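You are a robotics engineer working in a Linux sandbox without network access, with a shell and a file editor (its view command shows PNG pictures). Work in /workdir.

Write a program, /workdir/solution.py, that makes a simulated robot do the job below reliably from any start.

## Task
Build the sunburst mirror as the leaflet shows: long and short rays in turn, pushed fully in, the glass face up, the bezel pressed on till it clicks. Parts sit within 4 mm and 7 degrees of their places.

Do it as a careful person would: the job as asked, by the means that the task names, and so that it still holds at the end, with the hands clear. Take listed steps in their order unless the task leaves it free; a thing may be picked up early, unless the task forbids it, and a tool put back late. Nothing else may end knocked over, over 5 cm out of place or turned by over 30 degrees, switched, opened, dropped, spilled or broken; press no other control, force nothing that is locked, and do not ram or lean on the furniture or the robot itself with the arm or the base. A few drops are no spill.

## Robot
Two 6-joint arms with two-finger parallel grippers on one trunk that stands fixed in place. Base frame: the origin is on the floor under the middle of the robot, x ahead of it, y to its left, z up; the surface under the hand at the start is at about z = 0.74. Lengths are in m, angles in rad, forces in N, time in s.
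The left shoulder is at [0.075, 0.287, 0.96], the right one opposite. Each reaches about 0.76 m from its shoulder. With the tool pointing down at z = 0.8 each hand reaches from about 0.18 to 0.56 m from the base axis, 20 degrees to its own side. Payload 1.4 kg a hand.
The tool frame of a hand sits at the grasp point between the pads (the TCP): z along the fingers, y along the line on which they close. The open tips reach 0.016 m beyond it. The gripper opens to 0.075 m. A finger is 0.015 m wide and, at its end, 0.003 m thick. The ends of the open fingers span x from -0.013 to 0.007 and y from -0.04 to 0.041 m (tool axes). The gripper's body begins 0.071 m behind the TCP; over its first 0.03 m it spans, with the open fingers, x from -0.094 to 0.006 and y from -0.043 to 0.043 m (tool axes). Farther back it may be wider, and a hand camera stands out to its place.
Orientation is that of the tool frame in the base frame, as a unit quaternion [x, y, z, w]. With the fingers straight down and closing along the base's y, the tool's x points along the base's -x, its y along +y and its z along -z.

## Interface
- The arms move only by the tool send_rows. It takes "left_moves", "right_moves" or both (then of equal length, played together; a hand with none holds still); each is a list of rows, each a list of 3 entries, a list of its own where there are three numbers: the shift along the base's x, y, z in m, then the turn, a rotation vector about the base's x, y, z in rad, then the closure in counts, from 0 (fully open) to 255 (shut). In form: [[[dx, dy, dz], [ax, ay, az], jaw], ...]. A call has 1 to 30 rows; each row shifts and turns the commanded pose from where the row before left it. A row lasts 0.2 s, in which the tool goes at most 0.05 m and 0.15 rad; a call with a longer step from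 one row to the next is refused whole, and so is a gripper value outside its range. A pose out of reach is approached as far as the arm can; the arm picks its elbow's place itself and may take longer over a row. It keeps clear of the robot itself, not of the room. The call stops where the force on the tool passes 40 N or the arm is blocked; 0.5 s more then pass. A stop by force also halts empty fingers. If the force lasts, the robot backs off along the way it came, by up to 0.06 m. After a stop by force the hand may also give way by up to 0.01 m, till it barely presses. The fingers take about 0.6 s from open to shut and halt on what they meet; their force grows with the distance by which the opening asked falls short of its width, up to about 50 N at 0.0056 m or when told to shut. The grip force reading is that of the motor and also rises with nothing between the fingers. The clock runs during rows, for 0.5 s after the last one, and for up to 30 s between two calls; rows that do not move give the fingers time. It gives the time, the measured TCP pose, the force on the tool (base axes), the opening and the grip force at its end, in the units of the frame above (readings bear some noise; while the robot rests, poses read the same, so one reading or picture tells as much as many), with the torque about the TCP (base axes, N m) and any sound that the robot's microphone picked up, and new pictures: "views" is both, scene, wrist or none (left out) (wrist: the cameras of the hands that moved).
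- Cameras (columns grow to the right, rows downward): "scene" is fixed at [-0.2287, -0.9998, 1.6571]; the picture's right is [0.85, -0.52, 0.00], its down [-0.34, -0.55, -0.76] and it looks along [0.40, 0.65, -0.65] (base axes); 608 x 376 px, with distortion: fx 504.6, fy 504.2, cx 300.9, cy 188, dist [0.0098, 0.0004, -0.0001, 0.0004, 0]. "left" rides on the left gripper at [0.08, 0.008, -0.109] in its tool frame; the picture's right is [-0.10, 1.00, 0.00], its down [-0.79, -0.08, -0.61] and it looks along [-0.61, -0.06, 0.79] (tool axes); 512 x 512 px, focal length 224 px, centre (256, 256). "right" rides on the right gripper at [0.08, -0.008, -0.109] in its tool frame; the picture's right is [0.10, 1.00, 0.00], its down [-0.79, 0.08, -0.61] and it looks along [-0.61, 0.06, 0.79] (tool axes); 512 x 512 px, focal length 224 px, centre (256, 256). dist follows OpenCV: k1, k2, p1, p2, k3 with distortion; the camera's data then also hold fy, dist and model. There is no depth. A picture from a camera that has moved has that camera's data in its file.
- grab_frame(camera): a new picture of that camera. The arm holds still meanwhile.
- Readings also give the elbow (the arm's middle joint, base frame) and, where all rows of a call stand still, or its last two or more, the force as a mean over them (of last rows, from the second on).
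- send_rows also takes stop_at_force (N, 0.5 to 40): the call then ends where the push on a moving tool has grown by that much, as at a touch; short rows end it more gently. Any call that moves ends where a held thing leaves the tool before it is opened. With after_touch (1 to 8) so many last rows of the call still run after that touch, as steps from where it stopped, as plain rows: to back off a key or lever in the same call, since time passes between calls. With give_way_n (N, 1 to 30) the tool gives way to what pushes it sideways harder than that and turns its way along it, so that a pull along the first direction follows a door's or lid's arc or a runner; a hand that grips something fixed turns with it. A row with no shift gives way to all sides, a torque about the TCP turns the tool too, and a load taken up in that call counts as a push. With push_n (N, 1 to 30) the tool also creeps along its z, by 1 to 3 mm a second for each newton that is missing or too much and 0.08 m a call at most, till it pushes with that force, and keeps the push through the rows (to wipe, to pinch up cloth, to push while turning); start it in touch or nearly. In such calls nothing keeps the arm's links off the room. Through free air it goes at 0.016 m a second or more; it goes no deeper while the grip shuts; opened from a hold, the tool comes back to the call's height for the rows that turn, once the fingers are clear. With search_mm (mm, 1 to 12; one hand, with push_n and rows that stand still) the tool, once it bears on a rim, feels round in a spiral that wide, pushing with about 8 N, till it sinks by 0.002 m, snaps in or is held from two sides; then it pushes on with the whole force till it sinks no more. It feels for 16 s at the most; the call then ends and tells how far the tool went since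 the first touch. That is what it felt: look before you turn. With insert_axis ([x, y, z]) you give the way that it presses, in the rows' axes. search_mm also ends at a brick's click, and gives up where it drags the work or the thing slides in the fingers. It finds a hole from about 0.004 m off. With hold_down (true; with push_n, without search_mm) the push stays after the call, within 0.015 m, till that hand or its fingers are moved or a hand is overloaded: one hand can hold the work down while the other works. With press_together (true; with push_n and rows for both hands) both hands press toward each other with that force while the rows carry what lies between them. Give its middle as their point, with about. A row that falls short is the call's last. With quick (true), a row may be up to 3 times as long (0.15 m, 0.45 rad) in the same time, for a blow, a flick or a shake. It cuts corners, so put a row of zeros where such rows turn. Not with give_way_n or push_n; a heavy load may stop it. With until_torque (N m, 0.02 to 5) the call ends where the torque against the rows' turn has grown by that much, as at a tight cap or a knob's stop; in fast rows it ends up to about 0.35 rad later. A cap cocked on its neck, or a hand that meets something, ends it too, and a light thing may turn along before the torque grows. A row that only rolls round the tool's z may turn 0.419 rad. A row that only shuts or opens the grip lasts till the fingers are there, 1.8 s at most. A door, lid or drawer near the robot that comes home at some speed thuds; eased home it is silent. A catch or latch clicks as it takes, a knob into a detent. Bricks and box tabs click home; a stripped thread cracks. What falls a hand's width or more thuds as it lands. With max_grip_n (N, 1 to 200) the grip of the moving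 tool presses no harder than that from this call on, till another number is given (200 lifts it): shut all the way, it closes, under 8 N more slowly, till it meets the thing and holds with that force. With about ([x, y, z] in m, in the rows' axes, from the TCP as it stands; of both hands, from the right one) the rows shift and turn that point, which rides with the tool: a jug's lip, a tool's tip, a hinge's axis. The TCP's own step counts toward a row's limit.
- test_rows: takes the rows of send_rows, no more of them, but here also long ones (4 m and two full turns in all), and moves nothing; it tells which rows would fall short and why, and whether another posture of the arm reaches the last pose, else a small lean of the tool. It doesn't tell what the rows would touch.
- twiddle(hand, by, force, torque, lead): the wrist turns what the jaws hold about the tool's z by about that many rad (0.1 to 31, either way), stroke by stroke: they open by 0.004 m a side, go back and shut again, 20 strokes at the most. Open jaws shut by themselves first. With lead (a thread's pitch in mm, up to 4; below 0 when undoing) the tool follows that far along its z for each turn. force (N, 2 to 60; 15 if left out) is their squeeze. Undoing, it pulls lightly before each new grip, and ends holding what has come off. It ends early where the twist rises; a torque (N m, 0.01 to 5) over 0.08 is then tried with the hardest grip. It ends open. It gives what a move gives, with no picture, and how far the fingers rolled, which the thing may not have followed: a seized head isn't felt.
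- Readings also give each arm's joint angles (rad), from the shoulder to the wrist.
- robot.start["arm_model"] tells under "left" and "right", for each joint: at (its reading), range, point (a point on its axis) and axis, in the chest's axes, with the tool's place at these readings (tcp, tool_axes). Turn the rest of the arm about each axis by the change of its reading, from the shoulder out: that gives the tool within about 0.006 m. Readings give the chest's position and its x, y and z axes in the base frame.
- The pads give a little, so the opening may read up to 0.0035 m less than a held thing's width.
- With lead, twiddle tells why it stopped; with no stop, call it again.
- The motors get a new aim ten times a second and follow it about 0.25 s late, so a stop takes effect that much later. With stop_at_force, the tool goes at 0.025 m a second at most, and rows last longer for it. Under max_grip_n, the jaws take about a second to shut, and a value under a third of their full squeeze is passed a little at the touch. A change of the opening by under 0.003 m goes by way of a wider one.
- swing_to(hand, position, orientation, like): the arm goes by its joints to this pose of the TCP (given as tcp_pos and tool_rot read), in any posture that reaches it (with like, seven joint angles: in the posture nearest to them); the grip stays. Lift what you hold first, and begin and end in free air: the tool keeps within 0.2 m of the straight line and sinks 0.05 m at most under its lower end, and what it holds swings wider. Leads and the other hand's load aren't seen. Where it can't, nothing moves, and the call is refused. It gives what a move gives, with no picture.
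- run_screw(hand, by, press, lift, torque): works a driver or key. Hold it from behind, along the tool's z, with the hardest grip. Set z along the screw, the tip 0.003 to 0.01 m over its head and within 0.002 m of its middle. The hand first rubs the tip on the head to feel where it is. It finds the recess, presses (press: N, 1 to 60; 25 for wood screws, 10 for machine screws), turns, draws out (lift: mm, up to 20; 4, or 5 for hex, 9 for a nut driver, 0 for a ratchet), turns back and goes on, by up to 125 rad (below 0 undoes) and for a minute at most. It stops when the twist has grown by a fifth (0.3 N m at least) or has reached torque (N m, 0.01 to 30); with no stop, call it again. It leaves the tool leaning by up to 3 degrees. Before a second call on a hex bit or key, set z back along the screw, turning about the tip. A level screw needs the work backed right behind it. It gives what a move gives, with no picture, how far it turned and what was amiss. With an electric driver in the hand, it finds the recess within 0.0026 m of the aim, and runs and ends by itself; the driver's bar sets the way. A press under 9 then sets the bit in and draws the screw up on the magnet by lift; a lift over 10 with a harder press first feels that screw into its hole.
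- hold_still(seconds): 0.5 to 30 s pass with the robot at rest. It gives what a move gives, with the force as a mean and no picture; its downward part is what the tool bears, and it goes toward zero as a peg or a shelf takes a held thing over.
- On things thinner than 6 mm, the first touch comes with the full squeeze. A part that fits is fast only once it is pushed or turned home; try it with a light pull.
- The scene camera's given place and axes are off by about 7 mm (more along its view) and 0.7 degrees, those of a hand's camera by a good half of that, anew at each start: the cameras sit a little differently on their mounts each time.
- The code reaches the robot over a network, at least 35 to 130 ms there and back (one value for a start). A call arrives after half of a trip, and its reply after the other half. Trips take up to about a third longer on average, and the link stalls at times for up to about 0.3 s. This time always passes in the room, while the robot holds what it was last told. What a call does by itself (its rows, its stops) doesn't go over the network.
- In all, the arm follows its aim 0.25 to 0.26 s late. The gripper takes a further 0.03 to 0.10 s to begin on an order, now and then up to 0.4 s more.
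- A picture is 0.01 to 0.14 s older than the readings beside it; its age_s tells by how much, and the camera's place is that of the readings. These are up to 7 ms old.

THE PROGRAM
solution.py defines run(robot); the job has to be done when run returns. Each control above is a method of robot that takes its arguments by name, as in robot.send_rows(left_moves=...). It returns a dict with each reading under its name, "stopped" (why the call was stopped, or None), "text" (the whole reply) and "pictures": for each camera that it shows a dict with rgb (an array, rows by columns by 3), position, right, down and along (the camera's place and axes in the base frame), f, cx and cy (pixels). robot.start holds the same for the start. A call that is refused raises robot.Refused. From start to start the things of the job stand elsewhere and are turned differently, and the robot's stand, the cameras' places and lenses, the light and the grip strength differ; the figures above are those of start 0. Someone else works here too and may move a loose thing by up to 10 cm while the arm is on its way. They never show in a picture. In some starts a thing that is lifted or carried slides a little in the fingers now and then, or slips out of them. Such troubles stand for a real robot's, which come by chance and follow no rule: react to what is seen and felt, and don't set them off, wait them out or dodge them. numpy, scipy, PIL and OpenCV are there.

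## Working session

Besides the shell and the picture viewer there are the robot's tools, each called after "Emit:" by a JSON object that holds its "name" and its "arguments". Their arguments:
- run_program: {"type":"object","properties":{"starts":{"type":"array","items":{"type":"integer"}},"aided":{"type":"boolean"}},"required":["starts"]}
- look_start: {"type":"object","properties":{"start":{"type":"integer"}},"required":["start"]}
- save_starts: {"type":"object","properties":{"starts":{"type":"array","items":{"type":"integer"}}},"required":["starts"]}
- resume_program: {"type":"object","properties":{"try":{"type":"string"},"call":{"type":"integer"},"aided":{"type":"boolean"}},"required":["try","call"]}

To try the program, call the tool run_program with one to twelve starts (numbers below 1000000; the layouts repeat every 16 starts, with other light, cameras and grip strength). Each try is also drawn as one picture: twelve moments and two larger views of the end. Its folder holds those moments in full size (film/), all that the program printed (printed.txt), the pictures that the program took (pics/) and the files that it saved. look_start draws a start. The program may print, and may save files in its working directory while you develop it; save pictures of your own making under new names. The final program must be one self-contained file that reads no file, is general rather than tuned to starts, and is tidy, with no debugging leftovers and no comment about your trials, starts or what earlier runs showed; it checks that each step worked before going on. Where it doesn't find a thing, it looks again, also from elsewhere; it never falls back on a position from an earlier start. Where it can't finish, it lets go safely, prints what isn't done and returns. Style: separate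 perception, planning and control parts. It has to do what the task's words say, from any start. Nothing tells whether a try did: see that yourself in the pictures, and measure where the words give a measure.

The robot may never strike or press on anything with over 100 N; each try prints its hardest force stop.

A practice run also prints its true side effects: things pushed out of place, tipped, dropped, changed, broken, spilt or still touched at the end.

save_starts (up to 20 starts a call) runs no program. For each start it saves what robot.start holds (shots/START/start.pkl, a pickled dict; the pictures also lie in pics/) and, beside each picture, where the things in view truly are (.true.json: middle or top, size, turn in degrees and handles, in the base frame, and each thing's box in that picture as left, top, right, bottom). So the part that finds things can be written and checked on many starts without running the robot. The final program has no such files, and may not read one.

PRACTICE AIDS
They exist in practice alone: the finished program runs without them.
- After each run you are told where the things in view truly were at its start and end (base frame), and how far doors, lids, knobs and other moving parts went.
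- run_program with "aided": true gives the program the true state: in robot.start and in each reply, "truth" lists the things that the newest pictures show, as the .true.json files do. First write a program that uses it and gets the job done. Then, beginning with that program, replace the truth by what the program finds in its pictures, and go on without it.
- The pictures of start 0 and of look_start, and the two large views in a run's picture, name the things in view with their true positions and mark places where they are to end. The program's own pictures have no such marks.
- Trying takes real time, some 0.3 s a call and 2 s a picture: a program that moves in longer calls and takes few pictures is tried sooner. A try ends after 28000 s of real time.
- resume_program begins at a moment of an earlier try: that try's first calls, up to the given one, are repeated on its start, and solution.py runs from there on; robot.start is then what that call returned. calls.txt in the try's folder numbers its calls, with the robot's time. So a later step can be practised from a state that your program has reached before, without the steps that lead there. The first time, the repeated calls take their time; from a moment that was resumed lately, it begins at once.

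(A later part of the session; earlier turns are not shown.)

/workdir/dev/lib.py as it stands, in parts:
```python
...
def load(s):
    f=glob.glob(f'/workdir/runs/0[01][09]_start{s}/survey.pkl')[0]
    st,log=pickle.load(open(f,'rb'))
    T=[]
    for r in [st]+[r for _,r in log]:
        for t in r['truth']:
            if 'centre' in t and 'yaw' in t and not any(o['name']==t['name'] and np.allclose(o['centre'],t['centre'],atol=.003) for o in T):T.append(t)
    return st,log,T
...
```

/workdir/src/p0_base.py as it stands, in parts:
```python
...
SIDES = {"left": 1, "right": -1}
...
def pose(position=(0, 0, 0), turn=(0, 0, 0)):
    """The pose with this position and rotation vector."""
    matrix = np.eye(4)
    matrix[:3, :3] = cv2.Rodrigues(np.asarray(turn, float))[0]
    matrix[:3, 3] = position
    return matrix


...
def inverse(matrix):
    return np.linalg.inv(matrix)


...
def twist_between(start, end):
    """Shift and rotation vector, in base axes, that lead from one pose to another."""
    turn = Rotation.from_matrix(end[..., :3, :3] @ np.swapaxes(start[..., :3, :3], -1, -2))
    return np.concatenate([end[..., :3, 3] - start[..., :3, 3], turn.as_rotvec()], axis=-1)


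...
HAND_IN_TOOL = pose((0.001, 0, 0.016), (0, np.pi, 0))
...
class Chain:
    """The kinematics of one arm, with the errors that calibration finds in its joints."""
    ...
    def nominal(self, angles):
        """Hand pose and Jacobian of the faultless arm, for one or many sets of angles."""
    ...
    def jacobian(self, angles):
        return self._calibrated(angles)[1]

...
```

```bash
cd /workdir; python3 - <<'E'
import sys;sys.path.insert(0,'dev')
from lib import *
np.set_printoptions(precision=1)
st,R=pickle.load(open('runs/014_start3/fine.pkl','rb'));ch=Chain(st,'left')
for i,r in enumerate(R):
    if r[1] in 'ce' or (r[1]=='d' and 16<i-65<26) or i%6==0:
        tool=pose(r[6],Rotation.from_quat(r[7]).as_rotvec());aim=ch.nominal(r[2])[0]@inverse(HAND_IN_TOOL)
        print(i,r[1],twist_between(aim,tool)*1e3,((r[5]-r[2])*1e3).round(),-(ch.jacobian(r[5]).T@np.r_[r[8],r[9]])[:4]*10)
E
```

```text
0 a [  6.6  -0.    9.9  -8.7 -29.5  17.4] [ -5. -25.  -2.  -4.   1.  12.] [ 1.3  5.6  2.4 -0.9]
6 a [  6.2  -0.6   8.9  -9.9 -29.5  15.7] [ -4. -23.  -3.  -4.   1.  12.] [1.4 6.  4.9 1. ]
12 a [  5.8  -1.    8.5  -7.9 -27.2  12.8] [ -4. -22.  -2.  -4.   1.   9.] [1.  5.1 4.3 1. ]
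18 a [  6.4  -1.4   8.7  -9.2 -27.2  10.1] [ -2. -20.  -6.  -4.   1.   9.] [-0.1  5.8  4.3  0.5]
24 a [  7.   -1.4   8.2 -10.8 -30.   11.2] [ -4. -18.  -7.  -4.   1.   7.] [0.2 6.1 4.8 0.8]
30 a [  7.   -1.7   7.8  -8.8 -27.8  10. ] [ -2. -16. -10.  -4.   0.   7.] [ 0.8  4.4  2.7 -0.1]
36 b [  5.   -1.1   6.3  -6.6 -21.5   8.5] [ -2. -15.  -4.  -4.   1.   7.] [0.4 4.7 4.  0.9]
42 b [  7.6  -2.1   7.6  -9.  -26.5   8.3] [ -2. -13. -13.  -2.   0.   7.] [0.5 6.2 5.7 1.9]
48 b [  7.3  -2.3   7.2  -8.7 -24.3   8.3] [ -2. -13. -14.  -1.   0.   7.] [0.  5.4 4.7 1.4]
50 c [  7.   -1.8   7.3  -9.2 -25.2   8.6] [ -2. -11. -15.   1.   1.   5.] [1.4 5.8 6.6 2.8]
51 c [  5.1  -1.    5.8  -6.3 -19.2   8.5] [ -2. -11.  -8.  -1.   1.   5.] [1.9 4.7 5.7 2.4]
52 c [  4.   -0.4   5.2  -6.6 -15.5   8.5] [ -4. -11.  -6.  -1.   0.   5.] [0.  5.5 6.5 2.8]
53 c [  4.7  -1.5   5.8  -5.2 -17.8   5.6] [  0. -11.  -9.   1.   1.   5.] [1.1 3.8 3.1 0.6]
54 c [  5.1  -1.4   6.   -4.9 -18.6   5.5] [-2. -9. -9.  1.  0.  5.] [1.8 5.4 6.2 2.6]
55 c [  4.   -0.9   4.8  -5.3 -14.9   5.6] [-2. -9. -5. -1.  0.  5.] [0.3 4.  6.8 3.8]
56 c [  3.7   0.2   4.7  -4.5 -12.8   5.5] [-4. -9. -5.  1.  0.  3.] [0.5 4.  4.6 1.9]
57 c [  3.1  -0.3   4.5  -4.2 -13.5   3.8] [-2. -9. -5.  1.  1.  3.] [-0.4  3.5  4.1  1.8]
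58 c [  2.4   0.2   3.5  -3.3 -11.4   6.6] [-4. -9.  1. -1.  1.  3.] [ 0.6  6.6 10.   5.3]
59 c [  3.2  -0.4   4.2  -3.1 -12.2   3.7] [-2. -9. -4.  1.  1.  2.] [-0.2  1.7  1.8  0.7]
60 c [  2.6  -0.    3.8  -1.1 -11.7   4.7] [-2. -9. -0. -1.  1.  2.] [1.4 4.4 8.5 5.2]
61 c [  2.4   0.1   3.7  -1.1 -11.7   4.7] [-2. -9. -0. -1.  1.  2.] [0.8 4.2 7.9 4.7]
62 c [  2.1   0.2   3.5  -1.1 -11.7   4.7] [-2. -9.  1. -1.  1.  2.] [1.6 4.2 7.6 4.5]
63 c [ 1.8  0.3  3.3 -0.6 -8.9  4.8] [ -2. -11.   1.  -1.   1.   2.] [1.1 4.2 7.8 4.5]
64 c [ 1.6  0.4  3.2 -0.6 -8.9  4.8] [ -2. -11.   3.  -1.   1.   2.] [0.8 3.9 6.9 3.8]
66 d [ -3.2   3.8 -12.8  12.1  30.5   5.1] [-5. 27.  6. -2.  1.  0.] [ 1.3 -2.9  4.9  6. ]
72 d [ -3.2   4.1 -13.3  13.9  33.2   3.5] [-5. 32.  3. -1.  1. -2.] [-0.9 -6.5 -1.8  2.1]
78 d [ -2.6   3.5 -12.4  11.3  28.2   3.5] [-5. 29.  3. -1.  0. -2.] [ 0.9 -3.3  3.1  4.9]
82 d [ -2.5   3.4 -12.8  12.2  29.1   3.5] [-5. 31.  1. -1.  0. -2.] [ 0.7 -3.8  4.2  5.9]
83 d [ -2.6   3.5 -12.9  12.6  30.    3.5] [-5. 32.  1. -1.  0. -4.] [ 0.6 -2.5  5.7  7.1]
84 d [ -2.5   3.5 -13.1  13.   31.    3.5] [-5. 31.  1. -1.  0. -4.] [ 0.4 -2.3  5.1  6.3]
85 d [ -2.4   3.5 -13.4  12.8  29.1   3.6] [-5. 32.  1. -1.  0. -4.] [ 1.  -3.8  3.7  5.8]
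86 d [-0.8  3.1 -8.1  8.  16.6  3.7] [-7. 19.  1. -2.  0. -4.] [ 2.4  1.6 11.5  9.9]
87 d [-0.9  3.1 -8.4  8.3 17.5  3.7] [-7. 20.  1. -2.  0. -4.] [ 2.5 -0.2  9.2  8.6]
88 d [-1.   3.2 -8.7  8.7 18.5  3.7] [-7. 21.  1. -2.  0. -4.] [ 0.1 -1.4  4.9  5.5]
89 d [-1.1  3.1 -8.9  9.1 19.4  3.7] [-7. 22.  1. -1.  0. -4.] [ 1.7 -1.7  3.7  4.5]
90 d [-0.9  3.1 -9.2  9.4 20.3  3.7] [-7. 22.  1. -1.  0. -4.] [ 0.4 -2.8  2.4  3.8]
96 d [ -1.1   3.1 -10.1   8.   22.7   3.6] [-7. 25. -1. -1.  0. -4.] [ 1.8 -2.1  4.1  5.3]
100 e [-2.   3.7 -9.8  9.8 23.   5.1] [-5. 22.  4. -1.  0. -4.] [ 1.2  0.6 10.9 10. ]
101 e [ -2.5   3.8 -11.5  11.7  27.6   2.3] [-5. 26.  3. -1.  0. -4.] [ 0.7 -5.6 -2.1  1.5]
102 e [ -3.    3.8 -12.5  13.4  32.3   5.1] [-7. 31.  3.  1.  0. -4.] [-0.5 -9.3 -6.9 -1.2]
103 e [ -2.1   3.7 -11.6  10.6  26.3   3.6] [-7. 29.  1. -1.  0. -4.] [ 1.5 -4.1  3.8  5.7]
104 e [ -2.1   4.3 -13.1  12.4  31.    3.6] [-7. 32.  1. -1.  0. -4.] [-0.6 -4.9  1.4  4.2]
105 e [ -2.4   4.6 -13.5  14.2  35.6   3.6] [-9. 37. -4.  8.  0. -5.] [-0.9 -8.6 -5.   0.3]
106 e [ -1.6   4.4 -12.4  14.5  31.9   3.7] [-9. 33. -6.  6.  1. -5.] [-0.1 -5.6  0.5  3.7]
107 e [ -1.5   4.4 -12.9  14.7  35.4   3.6] [ -9.  38. -10.  11.   1.  -5.] [-0.2 -8.9 -5.5  0. ]
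108 e [ -0.7   4.4 -11.4  13.4  30.6   3.7] [ -9.  34. -11.  10.   1.  -5.] [-0.5 -5.   0.4  3.6]
109 e [ -1.7   4.9 -12.7  15.7  38.    3.7] [ -9.  38. -13.  15.   1.  -5.] [-0.5 -8.4 -5.5 -0.4]
110 e [ -1.1   5.1 -12.3  15.   35.9   1. ] [-11.  39. -13.  15.   1.  -9.] [-1.1 -9.5 -4.9  0.8]
111 e [ -0.7   4.9 -11.7  16.1  34.3   2.2] [-11.  37. -15.  15.   1.  -9.] [-1.  -8.  -4.4  0.4]
112 e [ -0.5   4.9 -11.3  14.5  33.1   2.1] [-11.  37. -17.  15.   1.  -9.] [ 0.2 -8.3 -3.9  1. ]
113 e [ -0.1   4.8 -10.8  14.   30.3   2.2] [-11.  36. -17.  17.   1.  -9.] [-1.  -7.2 -2.8  1.6]
114 e [  0.4   4.6 -10.1  14.   30.3   2.2] [-11.  36. -18.  17.   1.  -9.] [-0.6 -6.3 -2.4  1.6]
120 f [  9.1   0.3   8.2  -7.  -18.7   1.3] [ -9.  -1. -35.  17.   0.  -9.] [0.1 5.  6.9 3.7]
126 f [  9.3   0.8   7.9  -6.5 -17.6   1.2] [-11.  -1. -36.  18.   0.  -9.] [-1.1  7.4 10.5  5.6]
132 f [  9.1   0.6   8.   -6.1 -16.4   1.2] [-11.  -1. -35.  18.   0.  -9.] [2.8 2.9 4.2 2.2]
138 f [  9.6   0.4   8.3  -7.3 -16.5   1.2] [-11.  -1. -38.  18.   0.  -9.] [0.5 2.6 3.9 2.2]
144 f [ 10.    0.6   8.4  -7.4 -18.1   1.2] [ -9.  -1. -38.  18.   0.  -9.] [-1.1  6.5  9.4  5.2]
150 g [ 4.4  2.6  4.7 -1.  -3.2  0.2] [ -9.  -1. -20.  16.   1.  -9.] [ -2.4  -5.  -11.6  -7.7]
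156 g [  6.3   2.7   4.9  -3.1 -10.4   1.3] [-12.  -1. -21.  11.   1.  -9.] [-2.  -3.1 -7.4 -5. ]
162 g [  7.4   2.2   5.2  -6.  -13.3   2.9] [-12.   1. -23.   8.   1.  -9.] [-1.8 -2.6 -6.  -3.9]
168 g [  7.4   2.2   5.1  -6.7 -12.2   2.9] [-12.   1. -25.  10.   1.  -9.] [-0.3 -2.1 -4.7 -2.9]
174 g [  9.8   2.1   4.9  -7.7 -21.    3.9] [-14.   1. -27.   3.   0. -10.] [-1.3 -0.9 -3.5 -2.6]
```

```bash
cd /workdir; python3 - <<'E'
import sys;sys.path.insert(0,'dev')
from lib import *
np.set_printoptions(precision=1)
for s in (8,3):
    st,R=pickle.load(open(f'runs/013_start{s}/fine.pkl','rb'))
    for h in SIDES:
        ch=Chain(st,h);X=[r for r in R if r[0]==h and r[1] in('far','near')];o=[]
        for j in (0,1,2,3,5):
            Y=[r for r,p in zip(X[1:],X) if abs(r[4][j])==1 and (r[5][j]-p[5][j])*r[4][j]>.004]
            x=np.array([np.sin(r[5][1]) for r in Y])-.6;d=np.array([r[4][j] for r in Y]);A=np.c_[x*0+1,x,d,d*x];b=np.array([r[2][j]-r[5][j] for r in Y])*1e3
            c=np.linalg.lstsq(A,b,rcond=None)[0];o.append(f'j{j} {c} {np.std(A@c-b):.1f}')
        print(*o)
E
```

```text
j0 [-1.7 -1.9  5.7  3.8] 2.2 j1 [-4.7 -2.9 24.9 17.1] 3.0 j2 [-11.7 -31.3  14.5   7.5] 5.0 j3 [12.2 45.5  3.2 19.4] 4.4 j5 [-1.1 16.7  1.7 47.9] 7.0
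j0 [ 1.2 20.3  7.6 18.9] 1.8 j1 [-2.4 -5.9 23.7  7.4] 1.8 j2 [ -7.1 -13.9  13.2 -10.8] 2.0 j3 [ 1.1  8.4  6.1 10. ] 4.2 j5 [ 3.4  6.2 -1.7 38.1] 9.1
j0 [-1.5 -4.   7.1  1. ] 2.5 j1 [-6.  -7.7 26.7 20.5] 2.3 j2 [ -4.5 -12.6  13.6   8.5] 3.0 j3 [ 6.2 26.1  6.8 19.8] 4.1 j5 [-0.4 22.3 -2.1 43.5] 6.7
j0 [0.3 6.7 7.2 5.3] 1.8 j1 [ -5.3 -29.8  26.4   9.9] 2.7 j2 [-1.3 11.9 14.4  3.4] 3.0 j3 [-1.6 -1.3  8.2 13.5] 3.7 j5 [ 5.2 16.1 -0.4 38.6] 10.9
```

```bash
cd /workdir; ls; ls src dev runs; wc -l src/*.py dev/t_*.py; cat src/p0_base.py
```

```text
dev
pics
runs
shots
solution.py
src
start0
dev:
a1.py
a2.py
a3.py
a4.py
a5.py
a6.py
a7.py
ca0.py
ca1.py
ca2.py
ca3.py
cal0.py
cal1.py
cal2.py
de0.py
dets.pkl
explib.py
fa.py
fi0.py
fi1.py
gr0.py
gr1.py
kin.py
layouts.png
layouts.py
lib.py
m.jpg
m.png
m2.jpg
mont.py
scenes.jpg
sh0.py
sh1.py
shape_obs.pkl
st0.py
st1.py
t_common.py
t_fine.py
t_ins.py
t_survey.py
truecams.pkl
vis0.py

runs:
002_start1
003_start0
004_start0
005_start0
006_start0
006_start18
007_start18
009_start0
009_start1
009_start10
009_start11
009_start2
009_start3
009_start4
009_start5
009_start6
009_start7
009_start8
009_start9
010_start12
010_start13
010_start14
010_start15
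011_start8
012_start8
013_start3
013_start8
014_start3

src:
p0_base.py
p1_perception.py
p2_planning.py
p3_control.py
  161 src/p0_base.py
  395 src/p1_perception.py
   20 src/p2_planning.py
   94 src/p3_control.py
   67 dev/t_common.py
   11 dev/t_fine.py
   21 dev/t_ins.py
   11 dev/t_survey.py
  780 total
"""Builds the sunburst mirror: six long rays, six short rays, the glass, the bezel."""
from dataclasses import dataclass, field

import cv2
import numpy as np
from scipy import ndimage
from scipy.optimize import least_squares, nnls
from scipy.spatial.transform import Rotation

# ======================================================================================
# Geometry of the parts and of the robot
# ======================================================================================
# Poses are 4 x 4 matrices in the base frame. The frame of a hand lies between the ends of
# its fingers: x points away from the hand's camera and z points up the fingers.
# The frame of a ray lies at the middle of its shoulder, with x towards its point.
# The frame of a round part lies at the middle of its underside.

TABLE_Z = 0.74
SIDES = {"left": 1, "right": -1}

HUB_RADIUS, HUB_TOP = 0.064, 0.022
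SOCKETS, SOCKET_Z, SOCKET_WIDTH = 12, 0.011, 0.011
SOCKET_STEP = 2 * np.pi / SOCKETS
BLADE = {"long": 0.0783, "short": 0.0501}
TENON, RAY_WIDTH, RAY_THICKNESS = 0.021, 0.0164, 0.012
MIRROR_RADIUS, MIRROR_TOP = 0.029, 0.014
BEZEL_RADIUS, BEZEL_BORE, BEZEL_TOP = 0.047, 0.024, 0.025

FULL_OPENING = 0.075
ROW_SECONDS = 0.2


class Failure(Exception):
    """A step did not work."""


def pose(position=(0, 0, 0), turn=(0, 0, 0)):
    """The pose with this position and rotation vector."""
    matrix = np.eye(4)
    matrix[:3, :3] = cv2.Rodrigues(np.asarray(turn, float))[0]
    matrix[:3, 3] = position
    return matrix


def level_pose(xy, height, yaw):
    """The upright pose at a height above the table."""
    return pose((xy[0], xy[1], TABLE_Z + height), (0, 0, yaw))


def inverse(matrix):
    return np.linalg.inv(matrix)


def transform(matrix, points):
    return np.asarray(points) @ matrix[:3, :3].T + matrix[:3, 3]


def raised(matrix, height):
    return pose((0, 0, height)) @ matrix


def twist_between(start, end):
    """Shift and rotation vector, in base axes, that lead from one pose to another."""
    turn = Rotation.from_matrix(end[..., :3, :3] @ np.swapaxes(start[..., :3, :3], -1, -2))
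    return np.concatenate([end[..., :3, 3] - start[..., :3, 3], turn.as_rotvec()], axis=-1)


def twisted(start, twist):
    end = pose(turn=twist[3:]) @ start
    end[:3, 3] = start[:3, 3] + twist[:3]
    return end


def yaw_of(matrix):
    return np.arctan2(matrix[1, 0] - matrix[0, 1], matrix[0, 0] + matrix[1, 1])


def heading(angle):
    return np.array([np.cos(angle), np.sin(angle)])


def wrap(angle, period=2 * np.pi):
    return (angle + period / 2) % period - period / 2


def length(vector):
    return np.linalg.norm(vector, axis=-1)


HAND_IN_TOOL = pose((0.001, 0, 0.016), (0, np.pi, 0))
WRIST_IN_HAND = np.array([0.045, 0.0, 0.0])


class Chain:
    """The kinematics of one arm, with the errors that calibration finds in its joints."""

    JOINTS = [0, 1, 3, 4, 5, 6]
    MARGINS = np.array([0.1, 0.1, 0.45, 0.09, 0.1, 0.08])
    # An offset for each joint, the sag of three of them, and a shift of the whole arm.
    ERROR_SPREAD = np.array([0.012, 0.02, 0.02, 0.04, 0.03, 0.04, 0.015, 0.015, 0.015, 0.012, 0.004, 0.005])

    def __init__(self, start, side):
        model = start["arm_model"][side]
        chest, chest_axes = np.array(start["chest position"]), np.array(start["chest axes"])
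        self.sign = SIDES[side]
        self.zero = np.array(model["at"])[self.JOINTS]
        self.low, self.high = np.array(model["range"])[self.JOINTS].T
        self.points = np.array(model["point"])[self.JOINTS] @ chest_axes + chest
        axes = np.array(model["axis"])[self.JOINTS] @ chest_axes
        self.axes = axes / length(axes)[:, None]
        self.skews = np.cross(np.eye(3), self.axes[:, None])
        tool_turn = Rotation.from_matrix((np.array(model["tool_axes"]) @ chest_axes).T)
        self.hand = pose(model["tcp"] @ chest_axes + chest, tool_turn.as_rotvec()) @ HAND_IN_TOOL
        self.shoulder = self.points[0, :2]
        self.errors = np.zeros(len(self.ERROR_SPREAD))

    def nominal(self, angles):
        """Hand pose and Jacobian of the faultless arm, for one or many sets of angles."""
        change = (angles - self.zero)[..., None, None]
        turns = np.eye(3) + np.sin(change) * self.skews + (1 - np.cos(change)) * (self.skews @ self.skews)
        steps = np.zeros(angles.shape + (4, 4))
        steps[..., :3, :3], steps[..., 3, 3] = turns, 1
        steps[..., :3, 3] = self.points - (turns @ self.points[..., None])[..., 0]
        for joint in range(1, 6):
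            steps[..., joint, :, :] = steps[..., joint - 1, :, :] @ steps[..., joint, :, :]
        hand = steps[..., 5, :, :] @ self.hand
        axes = (steps[..., :3, :3] @ self.axes[..., None])[..., 0]
        points = (steps[..., :3, :3] @ self.points[..., None])[..., 0] + steps[..., :3, 3]
        columns = np.concatenate([np.cross(axes, hand[..., None, :3, 3] - points), axes], axis=-1)
        return hand, np.swapaxes(columns, -1, -2)

    def _calibrated(self, angles):
        links = angles + self.errors[:6]
        links[..., 1:4] += self.errors[6:9] * np.sin(np.cumsum(angles[..., 1:4], axis=-1))
        hand, jacobian = self.nominal(links)
        hand[..., :3, 3] += self.errors[9:]
        return hand, jacobian

    def forward(self, angles):
        return self._calibrated(angles)[0]

    def jacobian(self, angles):
        return self._calibrated(angles)[1]

    def solve(self, hands):
        """Motor angles for one or many hand poses, and the room (rad) left to the limits."""
        wrist = hands[..., :2, 3] + hands[..., :2, :3] @ (WRIST_IN_HAND + (0, 0, 0.18)) - self.shoulder
        azimuth = np.arctan2(wrist[..., 1], wrist[..., 0])
        yaw = np.arctan2(-hands[..., 0, 1], hands[..., 1, 1])
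        angles = np.zeros(azimuth.shape + (6,)) + (0, 0.7, 1.6, 0.85, np.pi / 2, 0)
        angles[..., 0], angles[..., 5] = -self.sign * azimuth, self.sign * wrap(yaw - azimuth)
        for _ in range(16):
            reached, jacobian = self._calibrated(angles)
            miss = twist_between(reached, hands)
            if np.abs(miss).max() < 1e-5:
                break
            across = np.swapaxes(jacobian, -1, -2)
            step = np.linalg.solve(across @ jacobian + 1e-5 * np.eye(6), across @ miss[..., None])[..., 0]
            angles = angles + step / np.maximum(1, np.abs(step).max(axis=-1, keepdims=True) / 0.4)
        room = np.minimum(angles - self.low - self.MARGINS, self.high - np.minimum(self.MARGINS, 0.1) - angles)
        return angles, np.where(np.abs(miss).max(axis=-1) < 1e-3, room.min(axis=-1), -1.0)
```

```bash
cd /workdir; cat src/p1_perception.py
```

```text
# ======================================================================================
# Perception
# ======================================================================================

def _tapered(*sections):
    """A convex solid along x, from sections (x, half width, half height)."""
    return np.array([(x, a * y, b * z) for x, y, z in sections for a in (1, -1) for b in (1, -1)])


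def _turned(*rings):
    """A convex solid about z, from rings (radius, z)."""
    return np.array([(*radius * heading(angle), z) for radius, z in rings for angle in np.arange(90) * np.pi / 45])


def _blade(kind):
    side, top = RAY_WIDTH / 2, RAY_THICKNESS / 2 - 0.0002
    return _tapered((0.0004, side, top), (0.55 * BLADE[kind], side, top), (BLADE[kind], 0.0012, top))


def finger_solids(opening):
    sections = [(0.0, -0.0053, 0.0068, 0.0027), (0.0285, -0.007, 0.0272, 0.0065), (0.08, -0.0095, 0.064, 0.0245)]
    return [np.array([(x, sign * (opening / 2 + 0.0003 + y), z) for z, near, far, thickness in pair
                      for x in (near, far) for y in (0, thickness)])
            for sign in (1, -1) for pair in (sections[:2], sections[1:])]


TENON_SOLID = _tapered((0.0004, 0.005, 0.004), (0.002 - TENON, 0.005, 0.004), (-TENON, 0.003, 0.002))
SOLIDS = {
    "long": [_blade("long"), TENON_SOLID],
    "short": [_blade("short"), TENON_SOLID],
    "hub": [_turned((HUB_RADIUS, 0), (HUB_RADIUS, HUB_TOP))],
    "mirror": [_turned((MIRROR_RADIUS, MIRROR_TOP))],
    "bezel": [_turned((BEZEL_RADIUS, 0), (BEZEL_RADIUS, 0.021), (BEZEL_BORE, BEZEL_TOP))],
}

# How far a fit may move a pose: shift along and turn about x, y and z.
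FIXED = np.zeros(6)
SLIDING = np.array([0.1, 0.1, 0, 0, 0, 0.5])
BLUR_SPREAD = 0.3  # px by which a camera may show the thin rays fatter or leaner


@dataclass(eq=False)
class Part:
    kind: str
    pose: np.ndarray
    solids: list = None
    shown: float = 0.0  # share of its outline that was in plain view in the last fit
    support: float = 0.0  # share of that which lay on an edge of its colour

    def __post_init__(self):
        self.solids = self.solids or SOLIDS[self.kind]

    @classmethod
    def lying(cls, kind, middle, yaw=0.0):
        if kind in BLADE:
            return cls(kind, level_pose(middle - heading(yaw) * (BLADE[kind] - TENON) / 2, RAY_THICKNESS / 2, yaw))
        return cls(kind, level_pose(middle, 0, yaw))

    @property
    def centre(self):
        return transform(self.pose, ((BLADE[self.kind] - TENON) / 2 if self.kind in BLADE else 0, 0, 0))

    @property
    def xy(self):
        return self.centre[:2]

    @property
    def yaw(self):
        return yaw_of(self.pose)


def sample(image, pixels):
    """Interpolated values of a picture at pixel positions."""
    grid = np.atleast_3d(pixels).astype(np.float32) if pixels.ndim == 3 else pixels[None].astype(np.float32)
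    values = cv2.remap(image, grid, None, cv2.INTER_LINEAR, borderMode=cv2.BORDER_CONSTANT)
    return values if pixels.ndim == 3 else values[0]


def table_tint(pictures):
    """The colour of the table, which fills most of the bright half of these pictures."""
    pixels = np.concatenate([picture["rgb"][:230:3, ::3].reshape(-1, 3) for picture in pictures]) + 4.0
    bright = pixels[pixels[:, 1] > np.median(pixels[:, 1])]
    return np.median(bright / bright[:, 1:2], axis=0).astype(np.float32)


class View:
    """One picture of a hand's camera, sorted by colour. `mount` is the camera's pose in the hand."""

    def __init__(self, picture, hand, mount, tint, opening):
        self.camera, self.mount, self.focal = hand @ mount, mount, picture["f"]
        self.middle = np.array([picture["cx"], picture["cy"]]) - 0.5
        self.rgb = (picture["rgb"].astype(np.float32) + 4) / tint
        self.open = np.zeros(self.rgb.shape[:2], np.float32)
        self.open[3:345, 3:-3] = 1
        self.open[self.silhouette(Part("fingers", hand, finger_solids(opening)), 3)] = 0
        self._sort_colours()

    def _sort_colours(self):
        smooth = cv2.GaussianBlur(self.rgb, (0, 0), 0.7)
        red, blue = np.log(smooth[..., 0] / smooth[..., 1]), np.log(smooth[..., 2] / smooth[..., 1])
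        plain = (np.abs(red) < 0.06) & (np.abs(blue) < 0.07)
        exposure = np.percentile(smooth[..., 1][plain & (self.open > 0)], 75)
        self.rgb /= exposure
        self.light = smooth[..., 1] / exposure
        glare = (self.light > 1.22) | ((self.light > 0.8) & (blue - red > 0.2))
        gold = ndimage.binary_dilation((blue < -0.22) & (red + blue < -0.18), iterations=8, mask=glare)
        teal = ndimage.binary_dilation((red < -0.24) & (blue < 0.4), iterations=8, mask=glare)
        sheen = (red > 0.015) & (red + 0.6 * blue > 0.09) & (self.light > 0.33)
        self.masks = {
            "table": plain & (self.light > 0.4), "long": gold, "bezel": gold, "short": teal,
            "hub": ((red > 0.08) | sheen) & (self.light < 0.78) & ~gold,
            "mirror": ((blue - red > 0.09) & (self.light > 0.42) & (red > -0.24)) | ((self.light > 1.22) & ~gold),
            "fingers": self.rgb.mean(axis=2) < 0.45,
        }

    @property
    def hand(self):
        return self.camera @ inverse(self.mount)

    def project(self, points):
        local = (points - self.camera[:3, 3]) @ self.camera[:3, :3]
        return local[..., :2] / np.maximum(local[..., 2:], 0.01) * self.focal + self.middle

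    def ground(self, pixels, height):
        """Where the lines of sight through these pixels are at a height above the table."""
        lines = np.c_[(pixels - self.middle) / self.focal, np.ones(len(pixels))] @ self.camera[:3, :3].T
        drop = TABLE_Z + height - self.camera[2, 3]
        return self.camera[:2, 3] + lines[:, :2] * drop / np.minimum(lines[:, 2:], -0.01)

    def silhouette(self, part, margin=0):
        image = np.zeros(self.open.shape, np.uint8)
        for solid in part.solids:
            hull = cv2.convexHull(np.rint(self.project(transform(part.pose, solid))).astype(np.int32))
            cv2.fillConvexPoly(image, hull, 1)
            cv2.polylines(image, [hull], True, 1, 2 * margin + 1)
        return image > 0

    def outline(self, part):
        """Points along the part's outline, with the outward direction in the picture at each."""
        points, normals, hulls = [], [], []
        for solid in part.solids:
            corners = transform(part.pose, solid)
            corners = corners[cv2.convexHull(self.project(corners).astype(np.float32), returnPoints=False)[:, 0]]
            pixels = self.project(corners)
            sides = np.roll(pixels, -1, axis=0) - pixels
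            outward = sides[:, ::-1] * (1, -1) / (length(sides)[:, None] + 1e-9)
            travelled = np.r_[0, np.cumsum(np.minimum(length(sides), 300))]
            places = np.interp(np.arange(0, travelled[-1], 2.0), travelled, np.arange(len(travelled)))
            index, share = places.astype(int), places[:, None] % 1
            points.append(corners[index] * (1 - share) + np.roll(corners, -1, axis=0)[index] * share)
            normals.append(outward[index])
            hulls.append((outward, np.sum(outward * pixels, axis=1)))
        points, normals = np.concatenate(points), np.concatenate(normals)
        beyond = self.project(points) + 1.5 * normals
        free = np.all([(beyond @ outward.T - offsets).max(axis=1) > 0 for outward, offsets in hulls], axis=0)
        return points[free], normals[free]

    def edges(self, part, reach):
        """Outline points that have an edge of the part's colour within reach (px), their outward
        directions and the distances to those edges. Also rates how well the part sits."""
        points, normals = self.outline(part)
        part.shown = part.support = 0.0
        if not len(points):
            return points, normals, np.zeros(0)
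        steps = np.arange(-reach - 4, reach + 4.1, 0.5)
        lines = self.project(points)[:, None] + normals[:, None] * steps[:, None]
        inside = sample(self.masks[part.kind].astype(np.float32), lines)
        fall = ndimage.correlate1d(inside, np.r_[np.ones(5), 0, -np.ones(5)] / 5, axis=1)
        best = np.argmax((fall - 0.2 * np.abs(steps) / reach)[:, 8:-8], axis=1)[:, None] + 8
        change = length(np.gradient(sample(self.rgb, lines), axis=1)) ** 2
        near = best + np.arange(-3, 4)
        weights = np.take_along_axis(change, near, 1) + 1e-9
        offsets = np.sum(weights * steps[near], axis=1) / weights.sum(axis=1)
        clear = sample(self.open, lines) > 0.5
        shown = clear[:, len(steps) // 2]
        found = np.take_along_axis((fall > 0.65) & clear, best, 1)[:, 0] & shown
        part.shown = shown.mean()
        part.support = np.sum(found / (1 + (offsets / 1.5) ** 4)) / max(shown.sum(), 10)
        return points[found], normals[found], offsets[found]

    def fit(self, parts, spread=SLIDING, camera_spread=FIXED, reaches=(6, 3, 2)):
        """Moves the parts (in their own axes) and the camera (in base axes), within their
        spreads, until the outlines lie on the edges in the picture."""
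        camera, starts = self.camera, [part.pose for part in parts]
        scales = np.concatenate([camera_spread] + [spread] * len(parts) + [[BLUR_SPREAD]])
        total = np.zeros(len(scales))
        for reach in reaches:
            rows, offsets = [np.zeros((0, len(scales)))], [np.zeros(0)]
            for number, part in enumerate(parts, 1):
                points, normals, offset = self.edges(part, reach)
                slope = np.stack([np.sum((self.project(points + 1e-5 * axis) - self.project(points)) * normals, axis=1)
                                  for axis in np.eye(3)], axis=1) / 1e-5
                row = np.zeros((len(points), len(scales)))
                row[:, :6] = -np.c_[slope, np.cross(points - self.camera[:3, 3], slope)]
                axes, lever = part.pose[:3, :3], points - part.pose[:3, 3]
                row[:, 6 * number:6 * number + 6] = np.c_[slope @ axes, np.cross(lever, slope) @ axes]
                row[:, -1] = part.kind in BLADE
                rows.append(row * scales)
                offsets.append(offset)
            rows, offsets = np.concatenate(rows), np.concatenate(offsets)
            step = np.zeros(len(scales))
            for tolerance in reach * np.array([1, 0.5, 0.25, 0.25]):
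                weighted = rows.T / (1 + ((offsets - rows @ step) / tolerance) ** 2)
                step = np.linalg.solve(weighted @ rows + np.eye(len(scales)), weighted @ offsets - total)
            total += step
            twists = (total * scales)[:-1].reshape(-1, 6)
            self.camera = twisted(camera, twists[0])
            for part, start, twist in zip(parts, starts, twists[1:]):
                part.pose = start @ pose(twist[:3], twist[3:])
        for part in parts:
            self.edges(part, 3)

    def on_table(self, part):
        """The share of the part's surroundings that shows bare table."""
        points, normals = self.outline(part)
        around = self.project(points) + 4 * normals
        shown = sample(self.open, around)
        return np.sum(shown * sample(self.masks["table"].astype(np.float32), around)) / max(shown.sum(), 1)


def _blobs(view, kind):
    """The rim pixels of each patch of a part's colour."""
    mask = (view.masks[kind] & (view.open > 0)).astype(np.uint8)
    mask = cv2.morphologyEx(mask, cv2.MORPH_OPEN, np.ones((3, 3) if kind in BLADE else (5, 5)))
    contours, _ = cv2.findContours(mask, cv2.RETR_EXTERNAL, cv2.CHAIN_APPROX_NONE)
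    return [contour[:, 0].astype(float) for contour in contours if len(contour) > 30]


def _ray_guesses(view, kind, rim):
    points = view.ground(rim, RAY_THICKNESS / 2)
    axes = np.linalg.eigh(np.cov(points.T))[1][:, ::-1]
    spans = points @ axes
    middle, size = axes @ (spans.max(axis=0) + spans.min(axis=0)) / 2, np.ptp(spans, axis=0)
    if not 0.7 < size[0] / (BLADE[kind] + TENON) < 1.6 or size[1] > 0.055:
        return []
    yaw = np.arctan2(axes[1, 0], axes[0, 0])
    return [Part.lying(kind, middle, yaw), Part.lying(kind, middle, yaw + np.pi)]


def _disc_guesses(view, kind, rim):
    radius, height = SOLIDS[kind][0][:, 0].max(), SOLIDS[kind][0][:, 2].mean()
    rim = rim[sample(cv2.erode(view.open, np.ones((5, 5))), rim) > 0.5]
    points = view.ground(rim, height)
    if len(points) < 30 or not 1.4 < np.ptp(points, axis=0).max() / radius < 3.4:
        return []
    middle = points.mean(axis=0)
    for _ in range(30):
        spokes = points - middle
        misses = length(spokes) - radius
        middle = middle + np.average(spokes * (misses / length(spokes))[:, None], 0, 1 / (1 + (misses / 0.01) ** 2))
    return [Part.lying(kind, middle)]


def find_parts(view, least_support=0.75, kinds=tuple(SOLIDS)):
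    """The parts that lie on the table in plain view, near enough to be measured."""
    found, eye = [], view.camera[:3, 3]
    for kind in kinds:
        for rim in _blobs(view, kind):
            guesses = (_ray_guesses if kind in BLADE else _disc_guesses)(view, kind, rim)
            if not guesses or length(guesses[0].centre - eye) > min(0.52, 2.4 * (eye[2] - TABLE_Z)):
                continue
            height = guesses[0].centre[2] - TABLE_Z
            for guess in guesses:
                view.fit([guess], SLIDING + (0, 0, 0.002, 0, 0, 0), reaches=(8, 4, 2) if kind in BLADE else (16, 8, 4, 2))
            part = max(guesses, key=lambda guess: guess.support)
            if part.support > least_support and part.shown > (0.9 if kind in BLADE else 0.5) and view.on_table(part) > 0.45:
                found.append(Part.lying(kind, view.ground(view.project(part.centre[None]), height)[0], part.yaw))
    return found


def levelling(height, tilt):
    """The spread for a camera whose height and tilt are to be found from what lies on the table."""
    return np.array([0, 0, height, tilt, tilt, 0])


def find_mount(pictures, mount, tint):
    """The camera's true pose in the hand, from the outline of the open fingers."""
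    even = [picture["rgb"] * (150 / np.percentile(picture["rgb"][:230], 75)) for picture in pictures]
    view = View(dict(pictures[0], rgb=np.max(even, axis=0)), np.eye(4), mount, tint, FULL_OPENING)
    view.open[:] = 0
    view.open[200:335] = 1
    fingers = Part("fingers", np.eye(4), finger_solids(FULL_OPENING))
    view.fit([fingers], FIXED, np.repeat([0.008, 0.008], 3), reaches=(24, 16, 10, 6, 3, 2, 2))
    if fingers.support < 0.5:
        raise Failure("a camera does not show its fingers")
    return view.camera


HUB_ANGLES = np.arange(720) * np.pi / 360


def _round_the_hub(view, hub, radii, heights):
    """The pixels of circles about the hub's axis."""
    circles = [np.c_[radius * heading(HUB_ANGLES).T, np.full(len(HUB_ANGLES), z)] for radius, z in np.broadcast(radii, heights)]
    return view.project(transform(hub.pose, circles))


def _peak(scores):
    """The angle and height of the highest of these scores, one for each step of HUB_ANGLES."""
    best = np.argmax(scores)
    before, at, after = scores.take([best - 1, best, best + 1], mode="wrap")
    return (best + 0.5 * (before - after) / min(before - 2 * at + after, -1e-9)) * HUB_ANGLES[1], at


def socket_turn(view, hub):
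    """How far the dark sockets in the hub's side are turned from its pose, and how plain they are."""
    eye = transform(inverse(hub.pose), view.camera[:3, 3])
    facing = (eye[:2] @ heading(HUB_ANGLES) - HUB_RADIUS) / length(eye)
    pixels = _round_the_hub(view, hub, HUB_RADIUS, SOCKET_Z + np.array([-0.002, 0, 0.002]))
    shade = np.log(sample(view.light, pixels).mean(axis=0) + 0.03)
    wood = sample(view.open, pixels).min(axis=0) * (facing > 0.2) * (shade < -0.6)
    rise = ndimage.gaussian_filter1d(shade, 1.5, order=1, mode="wrap") * ndimage.minimum_filter1d(wood, 9, mode="wrap")
    half = round(SOCKET_WIDTH / 2 / HUB_RADIUS / HUB_ANGLES[1])
    both_walls = np.sqrt(np.maximum(np.roll(rise, -half), 0) * np.maximum(-np.roll(rise, half), 0))
    turn, plainness = _peak((both_walls * facing).reshape(SOCKETS, -1).sum(axis=0))
    return wrap(turn, SOCKET_STEP), plainness


class Grain:
    """The stripes of the wood on the hub's top. They tell its turn where no socket shows."""

    RADII = np.r_[0.012:0.025:0.002, 0.039:0.0615:0.001]

    def __init__(self):
        self.stripes = np.zeros((len(self.RADII), len(HUB_ANGLES)))
        self.seen = np.zeros_like(self.stripes)

    def _read(self, view, hub):
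        pixels = _round_the_hub(view, hub, self.RADII, HUB_TOP)
        tones = np.log(np.maximum(sample(view.rgb, pixels) @ (1, 0, -0.5), 0.02))
        woods = sample(view.masks["hub"] * view.open, pixels)
        stripes, seen = [], []
        for radius, tone, wood in zip(self.RADII, tones, woods):
            width = 0.002 / radius / HUB_ANGLES[1]
            seen.append(ndimage.gaussian_filter1d(wood, 1.5 * width, mode="wrap") > 0.97)
            stripes.append(np.clip(width * ndimage.gaussian_filter1d(tone, width, order=1, mode="wrap"), -0.15, 0.15))
        return np.array(stripes) * seen, np.array(seen, float)

    def learn(self, view, hub):
        stripes, seen = self._read(view, hub)
        self.stripes += stripes
        self.seen += seen

    def turn(self, view, hub):
        """How far the grain is turned from the hub's pose, and how well it matches there."""
        def matched(now, known):
            return np.fft.irfft(np.sum(np.fft.rfft(now) * np.fft.rfft(known).conj(), axis=0))

        stripes, seen = self._read(view, hub)
        known = self.stripes / np.maximum(self.seen, 1)
        strength = (matched(stripes ** 2, self.seen > 0) + 0.3) * (matched(seen, known ** 2) + 0.3)
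        turn, likeness = _peak(matched(stripes, known) / np.sqrt(strength))
        return wrap(turn), likeness


def calibrate(shots):
    """Finds the errors of the arms with which all pictures agree on where the parts lie.
    Each shot is (chain, joint angles, levelled view, parts found in it)."""
    chains = list({id(chain): chain for chain, *_ in shots}.values())
    shots = [shot for shot in shots if shot[3]]
    parts = [part for *_, found in shots for part in found]
    in_camera = [transform(inverse(view.camera), [part.centre for part in found]) for *_, view, found in shots]
    alike = np.triu([[a.kind == b.kind and abs(wrap(a.yaw - b.yaw, np.pi)) < 0.35 for a in parts] for b in parts], 1)
    doubt = 0.001 + 0.02 * length(np.concatenate(in_camera)) ** 2
    scatter = np.array([0.003, 0.002, 0.002, 0.004, 0.004, 0.002])
    split = len(chains) * len(Chain.ERROR_SPREAD)

    def places(values):
        for chain, errors in zip(chains, values[:split].reshape(len(chains), -1)):
            chain.errors = errors * Chain.ERROR_SPREAD
        spots, stretches = [], []
        for (chain, angles, view, found), points, slack in zip(shots, in_camera, values[split:].reshape(-1, 6)):
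            camera = chain.forward(angles + slack * scatter) @ view.mount
            lines = points @ camera[:3, :3].T
            stretch = ([part.centre[2] for part in found] - camera[2, 3]) / np.minimum(lines[:, 2], -0.02)
            spots.append(camera[:2, 3] + lines[:, :2] * stretch[:, None])
            stretches.append(stretch - 1)
        return np.concatenate(spots), np.concatenate(stretches)

    def misfit(values):
        spots, stretches = places(values)
        gaps = (spots[first] - spots[second]) / np.hypot(doubt[first], doubt[second])[:, None]
        return np.r_[np.arcsinh(gaps.ravel()), np.arcsinh(stretches / 0.015), values]

    values, spots = np.zeros(split + 6 * len(shots)), np.array([part.xy for part in parts])
    for gate in (0.05, 0.025, 0.015):
        first, second = np.nonzero(alike & (length(spots[:, None] - spots) < gate))
        values = least_squares(misfit, values, max_nfev=15).x
        spots = places(values)[0]
    for part, spot in zip(parts, spots):
        part.pose = pose((*(spot - part.xy), 0)) @ part.pose
    for (chain, angles, view, _), slack in zip(shots, values[split:].reshape(-1, 6)):
        view.camera = chain.forward(angles + slack * scatter) @ view.mount
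```

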